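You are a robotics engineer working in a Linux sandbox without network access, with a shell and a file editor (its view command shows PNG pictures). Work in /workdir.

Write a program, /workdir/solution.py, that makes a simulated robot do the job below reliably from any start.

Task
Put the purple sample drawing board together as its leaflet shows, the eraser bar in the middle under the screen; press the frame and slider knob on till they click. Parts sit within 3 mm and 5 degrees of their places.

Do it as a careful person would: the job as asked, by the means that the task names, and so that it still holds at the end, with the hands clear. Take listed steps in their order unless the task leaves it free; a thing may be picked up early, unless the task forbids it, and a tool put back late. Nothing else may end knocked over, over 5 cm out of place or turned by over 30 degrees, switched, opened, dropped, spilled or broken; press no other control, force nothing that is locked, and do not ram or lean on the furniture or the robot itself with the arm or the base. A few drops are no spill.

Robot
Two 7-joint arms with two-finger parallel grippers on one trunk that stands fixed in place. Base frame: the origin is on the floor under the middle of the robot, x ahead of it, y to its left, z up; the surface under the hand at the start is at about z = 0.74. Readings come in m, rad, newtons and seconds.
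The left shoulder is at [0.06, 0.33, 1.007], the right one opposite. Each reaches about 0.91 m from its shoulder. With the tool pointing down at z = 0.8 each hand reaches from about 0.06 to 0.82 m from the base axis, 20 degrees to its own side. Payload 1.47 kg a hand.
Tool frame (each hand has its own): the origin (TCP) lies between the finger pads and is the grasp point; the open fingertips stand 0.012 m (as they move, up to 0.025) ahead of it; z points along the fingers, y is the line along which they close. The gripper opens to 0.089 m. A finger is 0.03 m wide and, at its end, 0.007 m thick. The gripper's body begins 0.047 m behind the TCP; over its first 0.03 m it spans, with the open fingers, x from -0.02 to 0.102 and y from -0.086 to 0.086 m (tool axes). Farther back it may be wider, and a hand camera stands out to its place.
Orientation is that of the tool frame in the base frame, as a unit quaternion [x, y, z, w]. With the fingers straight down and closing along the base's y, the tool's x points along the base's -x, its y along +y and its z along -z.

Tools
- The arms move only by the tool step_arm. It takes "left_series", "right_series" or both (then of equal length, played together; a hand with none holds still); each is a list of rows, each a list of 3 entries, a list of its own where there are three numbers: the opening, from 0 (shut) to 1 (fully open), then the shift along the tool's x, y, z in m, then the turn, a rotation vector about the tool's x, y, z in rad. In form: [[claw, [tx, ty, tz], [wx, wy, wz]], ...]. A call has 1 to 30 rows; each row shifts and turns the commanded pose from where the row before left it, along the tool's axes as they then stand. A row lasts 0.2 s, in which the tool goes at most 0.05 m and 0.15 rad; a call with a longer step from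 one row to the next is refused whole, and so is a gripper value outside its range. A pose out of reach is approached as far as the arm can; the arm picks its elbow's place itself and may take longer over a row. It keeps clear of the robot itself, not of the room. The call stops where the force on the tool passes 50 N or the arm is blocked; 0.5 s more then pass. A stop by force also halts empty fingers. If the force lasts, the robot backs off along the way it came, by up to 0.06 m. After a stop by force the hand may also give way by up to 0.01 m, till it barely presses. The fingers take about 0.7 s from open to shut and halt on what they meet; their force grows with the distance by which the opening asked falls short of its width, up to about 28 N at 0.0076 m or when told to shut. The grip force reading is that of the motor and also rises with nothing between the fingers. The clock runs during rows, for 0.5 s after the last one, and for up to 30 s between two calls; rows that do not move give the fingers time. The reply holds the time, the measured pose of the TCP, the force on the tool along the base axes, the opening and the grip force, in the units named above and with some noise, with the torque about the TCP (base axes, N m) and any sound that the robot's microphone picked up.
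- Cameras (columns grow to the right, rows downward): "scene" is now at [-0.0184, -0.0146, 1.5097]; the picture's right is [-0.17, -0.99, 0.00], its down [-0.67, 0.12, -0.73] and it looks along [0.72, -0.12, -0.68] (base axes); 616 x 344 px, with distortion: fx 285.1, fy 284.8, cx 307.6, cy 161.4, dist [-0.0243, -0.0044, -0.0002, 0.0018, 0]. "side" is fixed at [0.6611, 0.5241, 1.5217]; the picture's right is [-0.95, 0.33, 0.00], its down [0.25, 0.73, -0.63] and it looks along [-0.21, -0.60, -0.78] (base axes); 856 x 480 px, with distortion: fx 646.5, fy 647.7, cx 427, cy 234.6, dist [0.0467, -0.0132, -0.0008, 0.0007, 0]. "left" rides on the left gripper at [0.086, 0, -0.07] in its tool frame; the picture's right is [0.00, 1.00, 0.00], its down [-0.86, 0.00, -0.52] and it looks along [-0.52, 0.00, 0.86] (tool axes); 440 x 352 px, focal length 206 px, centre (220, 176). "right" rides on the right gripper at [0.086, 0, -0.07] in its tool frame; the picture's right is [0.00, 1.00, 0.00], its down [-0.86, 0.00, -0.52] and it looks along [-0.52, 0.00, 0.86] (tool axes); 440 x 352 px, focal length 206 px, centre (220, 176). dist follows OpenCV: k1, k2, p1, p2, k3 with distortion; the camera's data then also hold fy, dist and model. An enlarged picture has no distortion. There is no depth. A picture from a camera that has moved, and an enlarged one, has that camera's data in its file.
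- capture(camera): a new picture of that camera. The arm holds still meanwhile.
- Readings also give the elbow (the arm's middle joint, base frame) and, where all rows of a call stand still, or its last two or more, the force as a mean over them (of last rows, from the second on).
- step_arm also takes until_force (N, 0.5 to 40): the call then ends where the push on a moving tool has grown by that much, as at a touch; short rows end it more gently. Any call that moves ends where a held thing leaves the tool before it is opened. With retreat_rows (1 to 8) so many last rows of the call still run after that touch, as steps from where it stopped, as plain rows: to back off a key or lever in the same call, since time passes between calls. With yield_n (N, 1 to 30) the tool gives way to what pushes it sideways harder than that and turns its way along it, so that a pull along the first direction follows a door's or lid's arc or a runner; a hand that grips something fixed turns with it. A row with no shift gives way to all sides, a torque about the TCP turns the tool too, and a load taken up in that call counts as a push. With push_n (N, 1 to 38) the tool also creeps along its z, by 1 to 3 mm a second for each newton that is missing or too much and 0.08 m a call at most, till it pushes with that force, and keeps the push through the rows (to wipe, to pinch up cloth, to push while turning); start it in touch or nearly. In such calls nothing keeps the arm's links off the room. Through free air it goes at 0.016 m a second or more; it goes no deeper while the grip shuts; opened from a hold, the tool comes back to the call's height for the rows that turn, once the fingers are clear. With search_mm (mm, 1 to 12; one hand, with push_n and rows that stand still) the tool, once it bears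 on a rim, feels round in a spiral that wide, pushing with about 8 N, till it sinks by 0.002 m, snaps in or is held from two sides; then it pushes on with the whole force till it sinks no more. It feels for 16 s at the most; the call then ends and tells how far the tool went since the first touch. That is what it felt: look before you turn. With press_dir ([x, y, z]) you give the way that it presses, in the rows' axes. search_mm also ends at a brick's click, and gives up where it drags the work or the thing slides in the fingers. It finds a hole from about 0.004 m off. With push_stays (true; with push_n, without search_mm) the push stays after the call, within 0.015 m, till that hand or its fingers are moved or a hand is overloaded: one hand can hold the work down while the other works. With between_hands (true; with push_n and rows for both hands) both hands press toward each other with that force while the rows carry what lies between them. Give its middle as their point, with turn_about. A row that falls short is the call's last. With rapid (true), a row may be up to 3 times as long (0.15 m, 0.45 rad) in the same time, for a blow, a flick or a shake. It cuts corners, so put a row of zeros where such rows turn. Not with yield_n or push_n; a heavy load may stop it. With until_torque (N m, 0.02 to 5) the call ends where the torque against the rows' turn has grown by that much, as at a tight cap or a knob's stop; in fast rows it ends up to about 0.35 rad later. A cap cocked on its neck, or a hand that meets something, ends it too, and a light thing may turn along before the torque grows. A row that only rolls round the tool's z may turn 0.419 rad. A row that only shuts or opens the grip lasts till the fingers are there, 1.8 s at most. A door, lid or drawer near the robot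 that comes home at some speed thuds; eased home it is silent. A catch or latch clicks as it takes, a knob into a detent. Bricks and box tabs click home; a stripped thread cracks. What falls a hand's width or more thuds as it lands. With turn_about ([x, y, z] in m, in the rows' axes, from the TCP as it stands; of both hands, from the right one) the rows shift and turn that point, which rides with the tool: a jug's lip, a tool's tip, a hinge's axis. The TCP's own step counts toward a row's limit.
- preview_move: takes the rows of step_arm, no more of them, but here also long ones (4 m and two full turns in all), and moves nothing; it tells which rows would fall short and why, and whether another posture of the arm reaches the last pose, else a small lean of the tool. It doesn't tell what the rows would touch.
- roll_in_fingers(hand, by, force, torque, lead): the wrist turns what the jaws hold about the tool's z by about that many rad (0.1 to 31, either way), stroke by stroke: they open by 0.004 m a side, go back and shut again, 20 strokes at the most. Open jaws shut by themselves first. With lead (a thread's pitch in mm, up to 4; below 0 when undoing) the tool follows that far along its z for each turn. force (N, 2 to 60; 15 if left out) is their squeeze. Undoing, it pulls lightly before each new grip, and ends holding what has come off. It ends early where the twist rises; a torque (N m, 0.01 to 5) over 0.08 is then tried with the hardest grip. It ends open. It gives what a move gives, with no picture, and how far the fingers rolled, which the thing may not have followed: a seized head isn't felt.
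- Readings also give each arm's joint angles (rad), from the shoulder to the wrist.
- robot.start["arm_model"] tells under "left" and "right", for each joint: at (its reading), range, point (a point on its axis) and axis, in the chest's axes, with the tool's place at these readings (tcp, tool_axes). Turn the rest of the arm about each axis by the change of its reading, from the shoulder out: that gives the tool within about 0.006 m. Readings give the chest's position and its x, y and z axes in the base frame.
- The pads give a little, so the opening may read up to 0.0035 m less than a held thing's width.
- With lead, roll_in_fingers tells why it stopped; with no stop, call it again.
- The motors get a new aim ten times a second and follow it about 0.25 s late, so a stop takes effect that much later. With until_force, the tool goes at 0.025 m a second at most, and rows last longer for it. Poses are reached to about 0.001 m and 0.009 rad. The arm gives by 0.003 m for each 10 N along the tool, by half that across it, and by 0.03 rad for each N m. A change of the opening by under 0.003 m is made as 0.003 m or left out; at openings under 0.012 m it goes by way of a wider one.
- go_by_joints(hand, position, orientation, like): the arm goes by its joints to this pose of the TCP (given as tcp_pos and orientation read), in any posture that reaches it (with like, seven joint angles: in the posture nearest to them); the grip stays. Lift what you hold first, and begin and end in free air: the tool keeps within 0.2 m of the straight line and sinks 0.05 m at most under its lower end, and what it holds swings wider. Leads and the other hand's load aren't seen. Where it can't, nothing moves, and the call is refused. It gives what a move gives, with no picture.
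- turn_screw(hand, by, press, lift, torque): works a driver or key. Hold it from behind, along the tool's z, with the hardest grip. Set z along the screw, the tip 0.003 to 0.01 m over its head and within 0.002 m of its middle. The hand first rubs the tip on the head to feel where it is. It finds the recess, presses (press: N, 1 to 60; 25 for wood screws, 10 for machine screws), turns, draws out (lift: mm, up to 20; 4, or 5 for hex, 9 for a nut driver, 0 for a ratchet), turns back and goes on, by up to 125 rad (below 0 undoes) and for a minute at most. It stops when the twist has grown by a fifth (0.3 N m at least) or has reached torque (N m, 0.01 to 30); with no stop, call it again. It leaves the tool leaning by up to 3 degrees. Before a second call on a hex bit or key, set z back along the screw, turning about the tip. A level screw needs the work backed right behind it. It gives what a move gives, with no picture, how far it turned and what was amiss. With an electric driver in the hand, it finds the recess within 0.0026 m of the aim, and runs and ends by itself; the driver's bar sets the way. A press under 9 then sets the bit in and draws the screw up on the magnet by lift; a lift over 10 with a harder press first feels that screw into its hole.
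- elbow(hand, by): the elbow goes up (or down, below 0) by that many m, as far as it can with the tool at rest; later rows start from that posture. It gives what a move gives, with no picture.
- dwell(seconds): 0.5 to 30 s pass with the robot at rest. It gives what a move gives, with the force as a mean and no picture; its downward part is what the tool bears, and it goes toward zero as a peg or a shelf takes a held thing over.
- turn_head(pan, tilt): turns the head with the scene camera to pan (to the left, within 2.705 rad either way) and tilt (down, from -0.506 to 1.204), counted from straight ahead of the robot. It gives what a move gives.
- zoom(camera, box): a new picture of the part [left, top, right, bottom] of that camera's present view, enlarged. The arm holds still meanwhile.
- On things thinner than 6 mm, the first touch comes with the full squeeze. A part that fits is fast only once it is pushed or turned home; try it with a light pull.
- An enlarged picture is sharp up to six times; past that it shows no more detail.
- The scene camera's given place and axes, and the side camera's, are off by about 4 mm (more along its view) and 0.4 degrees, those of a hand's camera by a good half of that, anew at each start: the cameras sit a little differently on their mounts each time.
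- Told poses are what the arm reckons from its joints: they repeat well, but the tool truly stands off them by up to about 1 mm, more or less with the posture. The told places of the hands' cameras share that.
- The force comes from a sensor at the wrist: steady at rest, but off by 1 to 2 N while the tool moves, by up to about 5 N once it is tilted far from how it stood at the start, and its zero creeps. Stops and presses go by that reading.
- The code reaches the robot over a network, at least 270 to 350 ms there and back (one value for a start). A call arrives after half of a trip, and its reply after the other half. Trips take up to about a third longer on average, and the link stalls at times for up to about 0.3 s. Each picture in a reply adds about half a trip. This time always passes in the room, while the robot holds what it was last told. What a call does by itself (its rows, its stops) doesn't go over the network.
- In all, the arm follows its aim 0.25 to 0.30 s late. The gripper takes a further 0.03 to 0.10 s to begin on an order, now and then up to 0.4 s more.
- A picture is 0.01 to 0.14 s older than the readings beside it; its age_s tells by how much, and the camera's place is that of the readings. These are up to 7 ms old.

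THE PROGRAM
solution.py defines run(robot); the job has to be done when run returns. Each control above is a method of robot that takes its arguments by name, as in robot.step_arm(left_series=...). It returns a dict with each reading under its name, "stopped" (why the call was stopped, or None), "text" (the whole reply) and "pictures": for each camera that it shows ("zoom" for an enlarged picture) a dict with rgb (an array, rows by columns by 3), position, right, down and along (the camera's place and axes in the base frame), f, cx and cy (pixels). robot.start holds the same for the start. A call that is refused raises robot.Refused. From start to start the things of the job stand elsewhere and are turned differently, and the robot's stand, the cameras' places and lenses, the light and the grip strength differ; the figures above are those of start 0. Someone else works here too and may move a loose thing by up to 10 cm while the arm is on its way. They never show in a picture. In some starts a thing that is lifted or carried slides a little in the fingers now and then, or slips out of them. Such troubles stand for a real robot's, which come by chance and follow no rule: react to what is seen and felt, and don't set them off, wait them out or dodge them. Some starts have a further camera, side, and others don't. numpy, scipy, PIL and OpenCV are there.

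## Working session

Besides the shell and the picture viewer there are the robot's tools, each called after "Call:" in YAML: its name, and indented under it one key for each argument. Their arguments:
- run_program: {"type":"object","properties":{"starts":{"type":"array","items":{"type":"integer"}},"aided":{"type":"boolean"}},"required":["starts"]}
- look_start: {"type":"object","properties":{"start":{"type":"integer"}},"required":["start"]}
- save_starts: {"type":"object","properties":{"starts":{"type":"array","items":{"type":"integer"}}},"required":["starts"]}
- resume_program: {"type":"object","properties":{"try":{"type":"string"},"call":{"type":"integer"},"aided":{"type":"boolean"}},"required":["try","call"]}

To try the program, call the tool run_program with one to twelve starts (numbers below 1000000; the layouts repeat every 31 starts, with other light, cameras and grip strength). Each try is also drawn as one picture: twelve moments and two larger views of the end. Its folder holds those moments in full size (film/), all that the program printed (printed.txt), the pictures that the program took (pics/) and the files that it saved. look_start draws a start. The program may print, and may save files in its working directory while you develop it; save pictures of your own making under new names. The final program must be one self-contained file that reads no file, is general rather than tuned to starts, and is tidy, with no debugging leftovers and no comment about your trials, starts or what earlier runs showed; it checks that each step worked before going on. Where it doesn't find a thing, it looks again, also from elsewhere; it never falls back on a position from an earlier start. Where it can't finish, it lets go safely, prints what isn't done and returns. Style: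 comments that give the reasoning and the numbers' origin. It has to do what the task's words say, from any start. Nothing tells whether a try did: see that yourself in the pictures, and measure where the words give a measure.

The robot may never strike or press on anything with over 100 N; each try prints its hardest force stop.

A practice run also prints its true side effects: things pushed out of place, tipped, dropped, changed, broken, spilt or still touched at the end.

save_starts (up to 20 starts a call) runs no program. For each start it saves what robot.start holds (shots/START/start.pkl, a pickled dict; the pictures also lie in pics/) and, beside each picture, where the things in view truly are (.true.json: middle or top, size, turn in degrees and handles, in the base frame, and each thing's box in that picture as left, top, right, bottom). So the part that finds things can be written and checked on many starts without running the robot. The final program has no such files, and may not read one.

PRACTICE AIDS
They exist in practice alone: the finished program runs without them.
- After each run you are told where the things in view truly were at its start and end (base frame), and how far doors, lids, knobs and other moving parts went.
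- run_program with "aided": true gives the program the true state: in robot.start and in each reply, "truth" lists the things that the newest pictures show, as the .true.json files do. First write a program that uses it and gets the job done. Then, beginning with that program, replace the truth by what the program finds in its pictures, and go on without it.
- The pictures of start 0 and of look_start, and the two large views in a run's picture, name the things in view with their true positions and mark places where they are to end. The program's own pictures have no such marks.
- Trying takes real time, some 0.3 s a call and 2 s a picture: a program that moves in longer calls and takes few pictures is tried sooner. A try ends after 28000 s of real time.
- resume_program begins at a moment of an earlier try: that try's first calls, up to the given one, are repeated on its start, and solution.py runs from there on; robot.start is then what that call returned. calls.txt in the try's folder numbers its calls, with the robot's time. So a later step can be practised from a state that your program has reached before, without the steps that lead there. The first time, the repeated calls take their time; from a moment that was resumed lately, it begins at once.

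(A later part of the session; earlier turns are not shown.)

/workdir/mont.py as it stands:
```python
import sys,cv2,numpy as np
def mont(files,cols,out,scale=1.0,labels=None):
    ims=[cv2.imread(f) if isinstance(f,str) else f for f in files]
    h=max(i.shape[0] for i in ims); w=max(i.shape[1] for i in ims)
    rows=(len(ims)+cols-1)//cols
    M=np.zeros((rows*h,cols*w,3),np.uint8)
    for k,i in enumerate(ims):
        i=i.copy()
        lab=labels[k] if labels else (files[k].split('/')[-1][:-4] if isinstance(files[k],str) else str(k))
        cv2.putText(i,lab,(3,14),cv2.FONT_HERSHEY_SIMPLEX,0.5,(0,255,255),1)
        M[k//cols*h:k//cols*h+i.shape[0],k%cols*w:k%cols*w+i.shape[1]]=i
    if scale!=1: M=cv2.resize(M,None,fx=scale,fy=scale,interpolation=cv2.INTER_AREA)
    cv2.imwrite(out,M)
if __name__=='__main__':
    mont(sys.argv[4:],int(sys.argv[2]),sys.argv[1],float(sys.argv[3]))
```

```bash
cd /workdir && cat src/h_job.py src/z_dev.py build.sh
```

```text
# ---------------------------------------------------------------------------------------------
# The job
# ---------------------------------------------------------------------------------------------

TRIES = 6  # for each part
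FLAT_ON_TABLE = np.array([1, 1, 0.1, 0.02, 0.02, 1])  # narrows a spread for what stands on the table


def rolled_upright(T):
    """The stylus looks the same however it is rolled, so take its y as level."""
    y = np.cross(UP, T[:3, 0])
    y /= length(y)
    return pose(T[:3, 3], np.column_stack([T[:3, 0], y, np.cross(T[:3, 0], y)]))


class Job:
    def __init__(self, robot):
        self.link = Link(robot)
        self.arms = [Arm(self.link, side) for side in ("left", "right")]
        self.table = Table()
        self.head_error = np.zeros(3)  # what puts the head camera's places on those of the hands
        self.shunned = []  # tool poses at which a grip failed
        self.mistaken = []  # places where a close look showed no part
        self.load = None  # (part, its pose in the tool frame) while one is held

    # -- getting about

    def travel(self, arm, goal):
        """Goes up, across and down, clear of all that is known, to the goal or as low over it as is safe."""
        for other in self.arms:
            if other is not arm and not other.parked and other.in_the_way:
                self.park(other)
        arm.in_the_way = True
        body, margin, carried = skin(gripper(max(arm.gap, arm.opening))), 20 * MM, None
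        if self.load:
            carried, held = self.load
            body, margin = np.vstack([body, carry(held, carried.hull_points)]), 10 * MM
        relief = self.table.relief(without=carried).widened(10 * MM)
        way = np.array([arm.aim] + arm.route(arm.aim, goal, stride=0.01))
        safe = way[:, 2, 3] + margin - relief.headroom(way, body)
        corners = [shifted(T, UP * max(safe.max() - T[2, 3], 0)) for T in (arm.aim, goal)]
        end = shifted(goal, UP * max(safe[-1] - goal[2, 3], 0))
        if corners[0][2, 3] > arm.aim[2, 3] + MM:
            arm.rise(corners[0][2, 3] - arm.aim[2, 3])
        if corners[1][2, 3] > end[2, 3] + MM:
            arm.go(corners[1], within=4 * MM)
        arm.go(end)

    def park(self, arm):
        """Beside its shoulder a hand is clear of the other arm and of the head camera's view."""
        place = np.array([0.33, 0.56 * arm.sign, 0.98])
        arm.in_the_way = False
        if arm.aim[2, 3] < 0.86:
            arm.rise(0.87 - arm.aim[2, 3])
        arm.go(pose(place, pointing_down(arm.heading(place) - 0.6 * arm.sign)), within=0.01)
        arm.parked = True

    def views_of(self, arm, point, size, swings):
        views = []
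        for swing in swings:
            self.travel(arm, arm.viewpoint(point, swing * DEG, max(0.19, 0.85 * size)))
            views.append(arm.look(point, size))
        return views

    # -- finding things

    def overview(self):
        """The table as the head camera sees it, in four enlarged pictures."""
        for arm in self.arms:
            if not arm.parked:
                self.park(arm)
        self.link("turn_head", pan=0, tilt=0.9)
        whole = self.link("capture", camera="scene")["pictures"]["scene"]
        uv = View.of(whole).project([(x, y, TABLE) for x in (0.3, 0.95) for y in (-0.56, 0.54)])
        columns, rows = np.linspace(uv.min(0), uv.max(0), 3).T
        tiles = [self.link("zoom", camera="scene", box=[columns[i] - 3, rows[k] - 3, columns[i + 1] + 3, rows[k + 1] + 3])
                 ["pictures"]["zoom"] for i in (0, 1) for k in (0, 1)]
        view = stitched(tiles, table_grey(whole))
        view.camera = shifted(view.camera, self.head_error)
        return Overview(view)

    def survey(self):
        """Finds the case, the loose parts and all else on the table anew."""
        overview, table = self.overview(), self.table
        found = overview.sightings(CASE, Relief())
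        if not found:
            raise Trouble("the case is not to be seen")
        seen, known = found[0][1], table.poses.get(CASE)
        moved = known is None or length(seen[:2, 3] - known[:2, 3]) > 5 * MM or abs(np.sin(yaw_of(seen) - yaw_of(known))) > 0.04
        if moved:
            table.place_case(seen)
        self.sight_parts(overview)
        if moved:
            self.measure_case(min(self.arms, key=lambda arm: length(arm.shoulder - seen[:3, 3])))
            shift = (table.poses[CASE] - seen)[:3, 3] * (1, 1, 0)
            self.head_error += shift
            overview.view.camera = shifted(overview.view.camera, shift)
            self.sight_parts(overview)

    def sight_parts(self, overview):
        table = self.table
        loose = [part for part in PARTS if part not in table.seated]
        for part in loose:
            table.poses.pop(part, None)
        relief = table.parts_relief()
        for part in loose:
            found = [(likeness - 0.3 * sum(length(T[:2, 3] - p[:2]) < 0.02 for p in self.mistaken), T)
                     for likeness, T in overview.sightings(part, relief)]
            if found:
                table.poses[part] = max(found, key=lambda f: f[0])[1]
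        table.map_the_rest(overview)

    def measure_case(self, arm):
        """Three views from round the case show where it is, and how the camera sits on the hand."""
        table, first = self.table, arm.mount is None
        views = self.views_of(arm, table.middle(CASE), 0.28, (50 * arm.sign, 0, -50 * arm.sign))
        spots = [blob_near(view, CASE, table.middle(CASE)) for view in views]
        if any(spot is None for spot in spots):
            raise Trouble("the case is not where it was")
        relief = table.parts_relief(without=CASE).widened(2 * MM)
        turns = [table.poses[CASE][:3, :3] @ turn(UP * a) for a in (0, np.pi)]
        fit = max((Fit(CASE, pose(np.r_[T[:2, 3], TABLE], yaw=yaw_of(T)), views, spread(5, 1, 1, 3) * FLAT_ON_TABLE,
                       7 * MM, relief, calibrate=first)
                   for _, T in match_shape(CASE, views, spots, turns, TABLE)), key=lambda fit: fit.score)
        if fit.score < 0.6:
            raise Trouble("the case is not where it was")
        if first:
            arm.mount = fit.mount
        table.place_case(fit.T)

    def refit_case(self, views, relief):
        """The case as these views show it: the part in them then shares the camera's errors."""
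        fit = Fit(CASE, self.table.poses[CASE], views, spread(0.8, 4, 2, 0.25) * FLAT_ON_TABLE, 2 * MM, relief.widened(2 * MM))
        if fit.score < 0.5:
            raise Trouble("the case is not where it was")
        self.table.place_case(fit.T)

    def locate(self, arm, part):
        """Measures the part, however it lies, in two views from near by. Returns them."""
        table, point = self.table, self.table.middle(part)
        if arm.mount is None:
            self.measure_case(arm)
        swings = sorted((-30, 30), key=lambda s: abs(s * DEG - arm.twist(yaw_of(arm.aim), arm.aim[:3, 3])))
        views = self.views_of(arm, point, 2 * part.radius + 45 * MM, swings)
        relief = table.parts_relief(without=part).widened(1 * MM)
        fits = [Fit(part, table.poses[part], views, spread(2, 2, 3, 3), 3 * MM, relief)]
        spots = [blob_near(view, part, point) for view in views]
        for tilts in ((0, *LEANING), FALLEN) if all(spot is not None for spot in spots) else ():
            for _, T in match_shape(part, views, spots, attitudes(part, tilts), point[2] - part.middle[2])[:6]:
                fits.append(Fit(part, T, views, spread(3, 4, 10, 8), 4 * MM, relief))
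            if max(fit.score for fit in fits) > 0.75:
                break
        fit = max(fits, key=lambda fit: fit.score * min(fit.count / 100, 1))
        if fit.score < 0.55 or fit.count < 60:
            self.mistaken.append(point)
            raise Trouble("it is not where it seemed to be")
        T = rolled_upright(fit.T) if part is STYLUS else fit.T
        if tilt_of(T) < 2.5 * DEG:  # then it lies level, which is known better than it can be seen
            level = Fit(part, pose(T[:3, 3], yaw=yaw_of(T)), views, spread(1, 1, 0.02, 1), 1 * MM, relief)
            T = level.T if level.score > fit.score - 0.05 else T
        table.poses[part] = T
        return views

    def seat(self, part):
        """Where the part belongs. The knob belongs on the eraser's peg, wherever that has slid."""
        case = self.table.poses[CASE]
        seat = SEATS[part].T.copy()
        if part is KNOB:
            seat[:2, 3] = carry(inverse(case) @ self.table.poses[ERASER], (0, -39 * MM, 20 * MM))[:2]
        return case @ seat

    def misplacement(self, part):
        """How far the part is from its seat: (aside, above), both at its worst corner."""
        T = self.table.poses[part]
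        corners = part.corners * ((0, 0, 1) if part.turns == ROUND else (1, 0, 0) if part is STYLUS else 1)
        errors = min((carry(T, corners) - carry(seat, corners) for seat in part.twins(self.seat(part))),
                     key=lambda e: length(e).max())
        return length(errors[:, :2]).max(), errors[:, 2].max()

    # -- handling them

    def pick(self, part, plan):
        arm, hold, table = plan.arm, plan.hold, self.table
        if arm.mount is None:
            self.measure_case(arm)
        self.travel(arm, shifted(table.poses[part] @ plan.grip, UP * 20 * MM))
        # It may have been moved meanwhile, and this posture has its own small errors.
        view = arm.look(table.middle(part), 2 * part.radius + 15 * MM)
        fit = Fit(part, table.poses[part], [view], spread(1, 0.3, 0.2, 1), 3 * MM, table.parts_relief(part).widened(1 * MM))
        if fit.score < 0.5:
            raise Trouble("it is no longer where it was")
        table.poses[part] = fit.T
        grip = fit.T @ plan.grip
        self.shunned.append(grip)
        arm.opening = hold.opening
        arm.go(shifted(grip, UP * (arm.aim[2, 3] - grip[2, 3])), within=0.7 * MM)
        touched = arm.lower(arm.aim[2, 3] - grip[2, 3])
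        if touched and arm.tool[2, 3] > grip[2, 3] + 1.2 * MM:
            raise Trouble("the fingers met something on the way down")
        arm.go(shifted(grip, UP * 0.7 * MM * touched), within=0.6 * MM)
        held = inverse(arm.tool) @ fit.T
        arm.open_to(0)
        if not -3.5 * MM < arm.gap - hold.width < 2 * MM:  # the pads give by up to 3.5 mm
            raise Trouble("the fingers did not close on it")
        self.shunned.pop()
        self.load = part, held
        arm.rise(15 * MM)

    def refit_load(self, arm, view):
        """Measures the held part. It is mostly as it was taken, but it may have slid or swung."""
        part, held = self.load
        T, axes = arm.tool @ held, arm.tool[:3, :3]
        firm = Fit(part, T, [view], np.r_[0.3 * MM, 0.5 * MM, 0.3 * MM, 0.4 * DEG, 0.4 * DEG, 1 * DEG], 1.5 * MM, axes=axes)
        slid = [Fit(part, shifted(T, -UP * down * MM), [view], np.r_[1.5 * MM, 0.5 * MM, 2.5 * MM, 1.5 * DEG, 4 * DEG, 2 * DEG],
                    3 * MM, axes=axes) for down in (0, 3.5, 7)]
        fit = max(slid, key=lambda fit: fit.score)
        fit = firm if firm.score > fit.score - 0.08 else fit
        if fit.score < 0.45:
            raise Trouble("it is not in the fingers as it was")
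        self.load = part, inverse(arm.tool) @ fit.T
        view.in_front += [(fit.T, faces) for faces in part.faces]
        return fit.T

    def align(self, arm, twin, height):
        """Brings the held part straight over its seat, by pictures that show it and the case."""
        part = self.load[0]
        for look in range(4):
            view = arm.look(carry(arm.tool @ self.load[1], part.middle), max(2 * part.radius + 10 * MM, 0.11))
            T = self.refit_load(arm, view)
            self.refit_case([view], self.table.parts_relief(without=(CASE, part)))
            goal = shifted(self.seat(part) @ twin, UP * height)
            error = carry(T, part.corners) - carry(goal, part.corners)
            if look and length(error[:, :2]).max() < 0.35 * MM and abs(error[:, 2]).max() < 1.5 * MM:
                return
            goal = goal @ inverse(self.load[1])
            if arm.aim[2, 3] - goal[2, 3] > 4 * MM:
                arm.go(shifted(goal, UP * (arm.aim[2, 3] - goal[2, 3])))
                if arm.lower(arm.aim[2, 3] - goal[2, 3], gently=2 * MM):
                    raise Trouble("it met something over its place")
            arm.go(goal, within=0.2 * MM)

    def insert(self, part, plan):
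        arm, seat = plan.arm, SEATS[part]
        twin = inverse(self.seat(part)) @ plan.target
        twin[:3, 3] = 0
        self.travel(arm, shifted(plan.target, UP * (seat.entry + 10 * MM)) @ inverse(self.load[1]))

        def missing():
            return (arm.tool @ self.load[1] - self.seat(part))[2, 3]

        for _ in range(3):
            self.align(arm, twin, seat.entry + 2 * MM)
            arm.lower(missing() + 1 * MM, gently=1)
            note(f"down: missing {missing() / MM:.1f}")
            if missing() > seat.entry - 1.2 * MM or (missing() > seat.drop + 2 * MM and not seat.clicks):
                reply = arm.play([arm.aim], push_n=8, search_mm=3, press_dir=(arm.aim[:3, :3].T @ -UP).tolist())
                note(f"searched: missing {missing() / MM:.1f}")
            if seat.clicks:
                reply = arm.play([arm.aim] * 8, push_n=30, press_dir=(arm.aim[:3, :3].T @ -UP).tolist())
                note(f"pushed: missing {missing() / MM:.1f}")
            if missing() < (seat.entry - 1.2 * MM if seat.clicks or seat.drop else 2 * MM):
                break
            arm.rise(seat.entry + 3 * MM - missing())
        self.let_go(arm, plan.hold.width)
        self.table.poses[part] = self.seat(part) @ twin

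    def let_go(self, arm, width):
        part, held = self.load
        self.table.poses[part], self.load = arm.tool @ held, None
        arm.open_to(width + 4.5 * MM)
        arm.rise(25 * MM)
        arm.open_to(FULLY_OPEN)

    def set_down(self, arm, target):
        self.travel(arm, shifted(target, UP * 10 * MM) @ inverse(self.load[1]))
        arm.lower(arm.aim[2, 3] - (target @ inverse(self.load[1]))[2, 3] + 1.5 * MM, gently=10 * MM)
        self.let_go(arm, arm.gap)

    def install(self, part):
        table = self.table
        if part not in table.poses:
            raise Trouble("it is not to be seen")
        arm = Planner(table, self.arms, part).plan(self.seat(part)).arm
        for _ in range(4):
            views = self.locate(arm, part)
            if length(table.middle(part) - carry(self.seat(part), part.middle)) < 15 * MM:
                self.refit_case(views, table.parts_relief(without=CASE))
                aside, above = self.misplacement(part)
                note(f"aside {aside / MM:.2f} above {above / MM:.2f}")
                if aside < 2 * MM and above < 1.5 * MM:
                    table.seated.append(part)
                    return
            plan = Planner(table, self.arms, part).plan(self.seat(part), self.shunned)
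            if not np.isfinite(plan.cost):
                raise Trouble("no grip reaches it")
            arm = plan.arm
            self.pick(part, plan)
            if plan.staged:
                self.set_down(arm, plan.target)
            else:
                self.insert(part, plan)
        raise Trouble("it does not sit")

    def recover(self):
        """Puts down what is still held, and leaves both hands open and off the table."""
        for arm in self.arms:
            if arm.parked:
                continue
            arm.aim = arm.tool
            if self.load and arm.gap > 3 * MM:
                part = self.load[0]
                spot = Planner(self.table, self.arms, part).free_spots(arm.tool)[0]
                self.set_down(arm, part.resting(pose(spot, yaw=yaw_of(arm.tool @ self.load[1])), TABLE))
            elif self.load:
                self.table.poses.pop(self.load[0])
            self.load = None
            if arm.opening < FULLY_OPEN:
                arm.open_to(max(arm.opening, arm.gap + 4.5 * MM))
                arm.rise(30 * MM)
                arm.open_to(FULLY_OPEN)

    def do(self):
        surveyed = False
        for part in PARTS:
            for _ in range(TRIES):
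                try:
                    if not surveyed:
                        self.recover()
                        self.survey()
                        surveyed = True
                    self.install(part)
                    break
                except Trouble as trouble:
                    print(f"{part.name}: {trouble}")
                    surveyed = False
            else:
                return


def run(robot):
    job = Job(robot)
    job.do()
    job.recover()
    for arm in job.arms:
        job.park(arm)
    undone = [part.name for part in PARTS if part not in job.table.seated]
    print(f"Not in place: {', '.join(undone)}." if undone else "The drawing board is put together.")


# ------------------------------------ development hooks (not in the final program)
import os, pickle, time, traceback
np.set_printoptions(suppress=True, precision=2, linewidth=170)
_LOG = open("log.txt", "a", buffering=1)
_S = dict(calls=0, pics=0, job=None, fits=[], t=time.time())
def note(*a):
    print(f"[{_S['calls']}]", *a, file=_LOG)
_call = Link.__call__
def _logged(self, control, **k):
    r = _call(self, control, **k); _S['calls'] += 1
    opts = {a: b for a, b in k.items() if 'series' not in a and a not in ('box', 'press_dir')}
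    if control == 'step_arm' and (opts or r['stopped'] or 'click' in r['text'] or 'thud' in r['text']):
        h = 'left' if 'left_series' in k else 'right'
        extra = [l for l in r['text'].split('\n') if not l.startswith(('left_', 'right_', 'chest', 'head', 'clock'))]
        note('   ', h[0], opts, 'F', r[h + '_contact_force'], 'gap', r[h + '_finger_gap'], 'z', r[h + '_tcp_pos'][2], ' | '.join(extra)[:260])
    return r
Link.__call__ = _logged
_look = Arm.look
def _look2(self, point, size):
    v = _look(self, point, size); v.n = _S['calls']; return v
Arm.look = _look2
_fit = Fit.__init__
def _fit2(self, part, guess, views, unsure, reach, relief=None, **k):
    _fit(self, part, guess, views, unsure, reach, relief, **k)
    if hasattr(views[0], 'n'): _S['fits'].append((self, part, guess, views, relief))
Fit.__init__ = _fit2
def _flush():
    groups = {}
    for f in _S['fits']: groups.setdefault((f[3][0].n, f[1].name), []).append(f)
    _S['fits'] = []
    os.makedirs('ov', exist_ok=True)
    for (n, name), fs in groups.items():
        fit, part, guess, views, relief = max(fs, key=lambda f: f[0].score)
        d = offset(fit.T, fs[0][2])
        note(f'    fit {n} {name}', np.array([f[0].score for f in fs]), fit.count, 'd', np.r_[d[:3] / MM, d[3:] / DEG], 'z', round((fit.T[2, 3] - TABLE) / MM, 1), 'tilt', round(tilt_of(fit.T) / DEG, 1))
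        for v in views:
            im = np.clip(v.rgb * 140, 0, 255).astype(np.uint8)[..., ::-1].copy()
            cam = v.camera @ fit.mount
            keep = v.in_front
            if part is not CASE: v.in_front = keep[:8]
            P, uv, N, t = edge_points(part, fit.T, v, cam, relief); v.in_front = keep
            if len(P):
                e, ok = nearest_edges(v, uv, N, 2.5, v.tint(part.colour), t)
                for p, o in zip(uv, ok & (abs(e) < 1.1)): cv2.circle(im, tuple(np.round(p * 16).astype(int)), 10, (0, 255, 0) if o else (0, 0, 255), -1, shift=4)
            cv2.imwrite(f'ov/{v.n:03d}_{name.split()[0]}.jpg', im)
def _wrap(cls, name, show=None):
    f = getattr(cls, name)
    def g(self, *a, **k):
        if show is None: note(name, *[getattr(x, 'name', getattr(x, 'side', '')) for x in a], f"t={_S['job'].link.readings['clock']:.0f}" if _S['job'] else '')
        try:
            r = f(self, *a, **k)
            if show: show(self, r, *a)
            return r
        except Trouble as t:
            if not hasattr(t, 'told'): t.told = 1; note('TROUBLE', name, t)
            raise
        finally: _flush()
    setattr(cls, name, g)
for _n in ('survey', 'measure_case', 'locate', 'pick', 'insert', 'set_down', 'install', 'recover', 'press'):
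    if hasattr(Job, _n): _wrap(Job, _n)
_wrap(Job, 'refit_case', lambda s, r, *a: None)
def _plan(s, p, *a):
    note(f"  plan {p.arm.side} hold {HOLDS[s.part].index(p.hold)} pitch {np.degrees(np.arcsin(p.grip[2, 0])):.0f} cost {p.cost:.1f} staged {p.staged}")
_wrap(Planner, 'plan', _plan)
_wrap(Arm, 'go', lambda s, r, goal, *a: note('    go miss', np.r_[offset(s.tool, goal)[:3] / MM, offset(s.tool, goal)[3:] / DEG]) if os.environ.get('GO') or (_S['job'].load and goal[2, 3] < TABLE + .065 and length(s.tool[:2,3]-_S['job'].table.poses[CASE][:2,3])<.13) else None)
def _sight(s, r, ov):
    note('  sighted', {p.name[:3]: tuple(int(x) for x in s.table.middle(p) * 1e3 - (0, 0, 740)) + (int(tilt_of(T) / DEG),) for p, T in s.table.poses.items()})
    cv2.imwrite(f"ov/{_S['calls']:03d}_survey.jpg", np.clip(ov.view.rgb * 140, 0, 255).astype(np.uint8)[..., ::-1])
_wrap(Job, 'sight_parts', _sight)
_init = Job.__init__
def _init2(self, robot):
    _init(self, robot); _S['job'] = self; os.makedirs('ov', exist_ok=True)
Job.__init__ = _init2
_run = run
def run(robot):
    try: _run(robot)
    except Exception: note(traceback.format_exc()); raise
    finally: note('mounts', [None if a.mount is None else offset(a.mount, np.eye(4)) * 1e3 for a in _S['job'].arms], 'real', round(time.time() - _S['t']))
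#!/bin/bash
cd /workdir
cat src/[a-y]_*.py > solution.py
[ "$1" = dev ] && cat src/z_dev.py >> solution.py
python3 -m py_compile solution.py && wc -l solution.py
```

```bash
cd /workdir && ls runs runs/013_start2 runs/013_start2/ov && cat runs/013_start2/log.txt | cut -c1-220
```

```text
runs:
003_start0
004_start7
005_start0
006_start0
007_start0
008_start0
009_start0
010_start0
011_start0
011_start31
011_start62
011_start93
012_start12
012_start26
013_start2

runs/013_start2:
calls.txt
film
film.png
log.txt
ov
pics
printed.txt
solution.py

runs/013_start2/ov:
008_survey.jpg
010_case.jpg
012_case.jpg
014_case.jpg
014_survey.jpg
017_case.jpg
019_case.jpg
021_case.jpg
023_eraser.jpg
025_eraser.jpg
028_eraser.jpg
040_case.jpg
040_eraser.jpg
047_case.jpg
047_eraser.jpg
052_case.jpg
052_eraser.jpg
057_case.jpg
057_eraser.jpg
068_case.jpg
068_eraser.jpg
070_case.jpg
070_eraser.jpg
073_screen.jpg
075_screen.jpg
077_screen.jpg
101_survey.jpg
103_screen.jpg
105_screen.jpg
108_screen.jpg
121_case.jpg
121_screen.jpg
128_case.jpg
128_screen.jpg
133_case.jpg
133_screen.jpg
138_case.jpg
138_screen.jpg
148_case.jpg
148_screen.jpg
150_case.jpg
150_screen.jpg
158_survey.jpg
160_case.jpg
160_screen.jpg
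162_case.jpg
162_screen.jpg
170_survey.jpg
172_case.jpg
172_screen.jpg
174_case.jpg
174_screen.jpg
182_survey.jpg
184_case.jpg
184_screen.jpg
188_case.jpg
188_screen.jpg
196_survey.jpg
198_case.jpg
198_screen.jpg
200_case.jpg
200_screen.jpg
[0] recover t=0
[0] survey t=0
[8]   sighted {'cas': (552, -38, 10, 1), 'era': (648, 100, 11, 0), 'scr': (695, 223, 19, 0), 'tri': (720, 51, 10, 0), 'squ': (715, -21, 10, 0), 'rou': (729, -90, 10, 0), 'fra': (684, -224, 8, 1), 'kno': (569, 93, 7, 0), 
[8] measure_case right t=13
[14]     fit 10 case [0.92 0.47] 1748 d [ 5.42  0.09 -0.    0.    0.   -0.38] z -0.0 tilt 0.0
[14]   sighted {'cas': (548, -37, 9, 0), 'era': (644, 102, 11, 0), 'scr': (691, 224, 19, 0), 'tri': (716, 53, 10, 0), 'squ': (711, -20, 10, 0), 'rou': (725, -88, 10, 0), 'fra': (680, -222, 8, 1), 'kno': (565, 94, 7, 0), 
[14] install eraser bar t=29
[14]   plan left hold 1 pitch 0 cost 0.3 staged False
[14] locate left eraser bar t=29
[14] measure_case left t=29
[21]     fit 17 case [0.93 0.48] 1773 d [ 3.89  0.91  0.    0.   -0.    0.12] z 0.0 tilt 0.0
[25]     fit 23 eraser bar [0.94 0.63 0.94 0.63 0.94 0.64 0.94 0.94] 511 d [ 0.03 -2.63 -0.06 -0.16  0.01 -0.05] z -0.1 tilt 0.3
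[25]   plan left hold 1 pitch 0 cost 0.0 staged False
[25] pick eraser bar  t=54
[30]     fit 28 eraser bar [0.9] 291 d [-0.08 -0.44  0.15  0.    0.02 -0.06] z 0.1 tilt 0.0
[31]     l {'until_force': 4} F [0.0, 0.2, 0.1] gap 0.0213 z 0.7655 left joints allow a turn about the tool's z of: [3.84, -3.142]
[37] insert eraser bar  t=70
[39]     go miss [-0.    0.44  0.87  0.28  0.22 -0.21]
[40]     fit 40 eraser bar [0.88 0.83 0.8  0.71] 161 d [-0.38 -0.46 -0.29  0.13 -0.08 -0.15] z 30.6 tilt 0.4
[40]     fit 40 case [0.99] 187 d [-0.04 -0.19 -0.01 -0.   -0.    0.01] z -0.0 tilt 0.0
[41]     go miss [ 0.52  0.09  0.67  0.34  0.21 -0.29]
[42]     l {'until_force': 4} F [0.0, 0.3, -0.4] gap 0.012 z 0.7894 left joints allow a turn about the tool's z of: [2.618, -4.363]
[46]     go miss [ 0.32  0.19  0.59  0.35 -0.27  0.2 ]
[47]     fit 47 eraser bar [0.84 0.91 0.86 0.55] 162 d [ 0.3  -1.19  0.92 -0.04 -0.09 -0.01] z 23.5 tilt 0.5
[47]     fit 47 case [0.99] 189 d [-0.1  -0.08 -0.   -0.01  0.   -0.01] z -0.0 tilt 0.0
[51]     go miss [-0.34 -0.39  0.8  -0.07  0.11 -0.27]
[52]     fit 52 eraser bar [0.92 0.98 0.91 0.73] 177 d [ 0.19 -0.5   0.99 -0.17  0.05  0.04] z 23.8 tilt 0.3
[52]     fit 52 case [0.98] 203 d [ 0.02  0.12  0.13 -0.01  0.   -0.03] z 0.1 tilt 0.0
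[56]     go miss [ 0.02 -0.3  -0.35  0.18  0.22 -0.21]
[57]     fit 57 eraser bar [0.85 0.94 0.92 0.51] 179 d [-0.05 -0.74  0.66 -0.39 -0.01  0.  ] z 22.4 tilt 0.3
[57]     fit 57 case [0.99] 219 d [ 0.2  -0.12  0.05 -0.   -0.    0.04] z 0.2 tilt 0.0
[61]     go miss [ 0.17 -0.05  0.26  0.29 -0.42  0.33]
[62]     l {'until_force': 4} F [0.3, 0.2, 1.9] gap 0.012 z 0.7714 left joints allow a turn about the tool's z of: [2.618, -4.538]
[62] down: missing 0.2
[65] locate left eraser bar t=105
[70]     fit 68 eraser bar [0.95 0.95 0.67 0.95 0.65 0.95 0.66 0.95] 486 d [-0.4   0.4  -0.66  0.61 -0.14  0.19] z 4.7 tilt 0.6
[70]     fit 68 case [0.99] 956 d [-0.89  0.07 -0.13  0.01 -0.01  0.05] z 0.0 tilt 0.0
[70] aside 0.76 above -0.56
[70] install screen t=112
[70]   plan left hold 0 pitch 0 cost 1.5 staged False
[70] locate left screen t=112
[75]     fit 73 screen [0.84 0.99 0.99 0.99 0.99 0.99 0.98 0.99] 698 d [ 0.16 -4.31 -0.64  0.07  0.26 -0.57] z 15.4 tilt 0.2
[75]   plan left hold 0 pitch 0 cost 1.6 staged False
[75] pick screen  t=120
[81]     fit 77 screen [1.] 381 d [ 0.06  0.51  0.26  0.11 -0.01 -0.07] z 15.7 tilt 0.1
[82]     l {'until_force': 4} F [-0.1, 0.8, 0.1] gap 0.0669 z 0.7794 left joints allow a turn about the tool's z of: [1.745, -5.061]
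[88] insert screen  t=140
[90]     l {} F [-0.5, 0.8, -0.5] gap 0.0 z 0.8019 left joints allow a turn about the tool's z of: [3.491, -3.491] | stopped in row 11 (left hand): the held thing left the tool; the commanded pose is now the measured one
[90] TROUBLE go stopped in row 11 (left hand): the held thing left the tool; the commanded pose is now the measured one
[90] recover t=144
[93] survey t=148
[101]   sighted {'cas': (547, -37, 10, 0), 'era': (547, -24, 16, 0), 'scr': (604, 58, 18, 5), 'tri': (716, 53, 10, 0), 'squ': (711, -20, 10, 0), 'rou': (725, -88, 10, 0), 'fra': (680, -222, 8, 1), 'sty': (529, 256, 23, 1
[101] install screen t=155
[101]   plan left hold 0 pitch -16 cost inf staged False
[101] locate left screen t=155
[105]     fit 103 screen [0.68 0.82 0.7  0.82 0.97 0.97 0.97] 706 d [-3.74 -2.19  3.61 -0.22  3.52  0.91] z 18.5 tilt 4.2
[105]   plan left hold 0 pitch 0 cost 1.1 staged False
[105] pick screen  t=169
[112]     fit 108 screen [0.99] 380 d [-0.34 -0.43 -0.12 -0.02 -0.05 -0.09] z 18.4 tilt 4.3
[113]     l {'until_force': 4} F [0.0, 0.6, -0.2] gap 0.0675 z 0.7812 left joints allow a turn about the tool's z of: [3.316, -3.84]
[117] insert screen  t=186
[119]     go miss [-0.19 -0.4  -0.19  0.45 -0.14 -0.15]
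[120]     go miss [-0.29  0.1  -0.45  0.33 -0.14 -0.15]
[121]     fit 121 screen [0.93 0.9  0.94 0.51] 344 d [-0.15 -1.41  0.33  0.34  0.28  0.41] z 30.0 tilt 0.7
[121]     fit 121 case [0.99] 296 d [ 0.36 -0.38  0.33  0.01 -0.01 -0.06] z 0.4 tilt 0.0
[122]     go miss [ 0.78 -0.06 -0.65  0.43  0.14  0.32]
[123]     l {'until_force': 4} F [0.4, 0.9, -0.5] gap 0.0579 z 0.7862 left joints allow a turn about the tool's z of: [4.189, -2.793]
[127]     go miss [-0.62  0.24 -0.61 -0.14  0.24  0.32]
[128]     fit 128 screen [0.9  0.9  0.9  0.73] 344 d [ 0.02  0.03 -0.11  0.1  -0.1   0.01] z 21.7 tilt 0.1
[128]     fit 128 case [1.] 251 d [ 0.02  0.06 -0.2   0.01 -0.    0.06] z 0.2 tilt 0.0
[132]     go miss [-0.37  0.27  0.38  0.18  0.03 -0.07]
[133]     fit 133 screen [0.9  0.91 0.91 0.74] 329 d [-0.46  0.46 -1.16 -0.19  0.08  0.09] z 21.4 tilt 0.1
[133]     fit 133 case [0.98] 265 d [-0.4  -0.16 -0.62  0.01 -0.    0.01] z -0.5 tilt 0.0
[137]     go miss [-0.14 -0.02  0.79 -0.22 -0.06 -0.02]
[138]     fit 138 screen [0.89 0.92 0.75 0.75] 330 d [-0.23  0.07  0.54  0.08  0.17  0.04] z 22.9 tilt 0.2
[138]     fit 138 case [0.99] 259 d [-0.08  0.21  0.6   0.01 -0.01 -0.01] z 0.1 tilt 0.0
[142]     go miss [-0.19 -0.62 -0.15 -0.25 -0.46  0.13]
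[143]     l {'until_force': 4} F [0.3, 0.4, -0.4] gap 0.0579 z 0.7807 left joints allow a turn about the tool's z of: [4.189, -2.793] | stopped in row 7 (left hand): the force on the tool changed by as much as was asked;
[143] down: missing 4.2
[146] locate left screen t=220
[150]     fit 148 screen [0.65 0.68 0.73 0.65 0.64 0.51 0.4  0.   0.5  0.34 0.35 0.23 0.  ] 467 d [   0.38   -1.13   -4.79   -1.72   13.05 -179.42] z 7.3 tilt 8.4
[150] TROUBLE refit_case the case is not where it was
[150]     fit 148 case [0.46] 1268 d [-0.07  0.23 -0.1  -0.   -0.01  0.03] z 0.0 tilt 0.1
[150] recover t=225
[150] survey t=225
[158]   sighted {'cas': (547, -37, 10, 0), 'era': (547, -24, 16, 0), 'scr': (554, -48, 8, 0), 'tri': (716, 53, 10, 0), 'squ': (711, -20, 10, 0), 'rou': (725, -88, 10, 0), 'fra': (680, -222, 8, 1), 'kno': (565, 94, 7, 0),
[158] install screen t=234
[158]   plan left hold 0 pitch -16 cost inf staged False
[158] locate left screen t=234
[162]     fit 160 screen [0.76 0.72 0.68 0.73 0.79 0.7  0.65] 333 d [-4.14  2.99  0.4  14.57  0.84  1.24] z 5.7 tilt 14.4
[162] TROUBLE refit_case the case is not where it was
[162]     fit 160 case [0.43] 1221 d [-0.03  0.22 -0.03 -0.   -0.01  0.04] z 0.1 tilt 0.1
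[162] recover t=246
[162] survey t=246
[170]   sighted {'cas': (547, -37, 10, 0), 'era': (547, -24, 16, 0), 'scr': (553, -48, 8, 0), 'tri': (716, 53, 10, 0), 'squ': (711, -20, 10, 0), 'rou': (725, -88, 10, 0), 'fra': (680, -222, 8, 1), 'kno': (565, 94, 7, 0),
[170] install screen t=254
[170]   plan left hold 0 pitch -16 cost inf staged False
[170] locate left screen t=254
[174]     fit 172 screen [0.75 0.76 0.76 0.82 0.78 0.75 0.4 ] 302 d [-3.51  4.45 -2.19 19.41  2.23  1.34] z 3.1 tilt 19.4
[174] TROUBLE refit_case the case is not where it was
[174]     fit 172 case [0.43] 1220 d [-0.1   0.24 -0.05 -0.   -0.01  0.04] z 0.1 tilt 0.0
[174] recover t=267
[174] survey t=267
[182]   sighted {'cas': (547, -37, 10, 0), 'era': (547, -24, 16, 0), 'scr': (559, -49, 8, 179), 'tri': (716, 53, 10, 0), 'squ': (711, -20, 10, 0), 'rou': (725, -88, 10, 0), 'fra': (680, -222, 8, 1), 'kno': (566, 94, 7, 0
[182] install screen t=276
[182]   plan left hold 0 pitch -16 cost inf staged False
[182] locate left screen t=276
[188]     fit 184 screen [0.   0.99 0.99 0.99 0.99 1.   0.86 0.99] 523 d [-11.44   1.47  -0.84 179.53  10.48  -1.68] z 11.4 tilt 0.3
[188] TROUBLE refit_case the case is not where it was
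[188]     fit 184 case [0.41] 1229 d [-0.1   0.1  -0.06 -0.   -0.01  0.05] z 0.1 tilt 0.0
[188] recover t=291
[188] survey t=291
[196]   sighted {'cas': (547, -37, 10, 0), 'era': (547, -24, 16, 0), 'scr': (553, -48, 8, 0), 'tri': (716, 53, 10, 0), 'squ': (711, -20, 10, 0), 'rou': (725, -88, 10, 0), 'fra': (680, -222, 8, 1), 'kno': (565, 94, 7, 0),
[196] install screen t=300
[196]   plan left hold 0 pitch -16 cost inf staged False
[196] locate left screen t=300
[200]     fit 198 screen [0.75 1.   1.   1.   0.88 1.   1.   1.  ] 570 d [-5.55  0.47  6.25 -0.08  0.3   1.33] z 11.5 tilt 0.2
[200] TROUBLE refit_case the case is not where it was
[200]     fit 198 case [0.43] 1222 d [-0.13  0.23 -0.07  0.   -0.01  0.02] z 0.1 tilt 0.1
[200] recover t=314
[203] mounts [array([-0.06, -0.35,  1.09,  0.02,  2.27,  0.78]), array([-0.77,  0.05, -2.94,  2.19,  1.3 ,  0.26])] real 242
```

```bash
cd /workdir && python3 mont.py tmp/m.jpg 3 1.2 runs/013_start2/ov/148_case.jpg runs/013_start2/ov/150_case.jpg runs/013_start2/ov/148_screen.jpg runs/013_start2/ov/150_screen.jpg runs/013_start2/ov/198_case.jpg runs/013_start2/ov/198_screen.jpg; cat runs/013_start2/printed.txt; ls runs/013_start2/pics | head
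```

```text
screen: stopped in row 11 (left hand): the held thing left the tool; the commanded pose is now the measured one
screen: the case is not where it was
screen: the case is not where it was
screen: the case is not where it was
screen: the case is not where it was
screen: the case is not where it was
Not in place: screen, triangle stamp, square stamp, round stamp, frame, knob, stylus.
000_left.json
000_left.png
000_right.json
000_right.png
000_scene.json
000_scene.png
000_side.json
000_side.png
006_scene.json
006_scene.png
```

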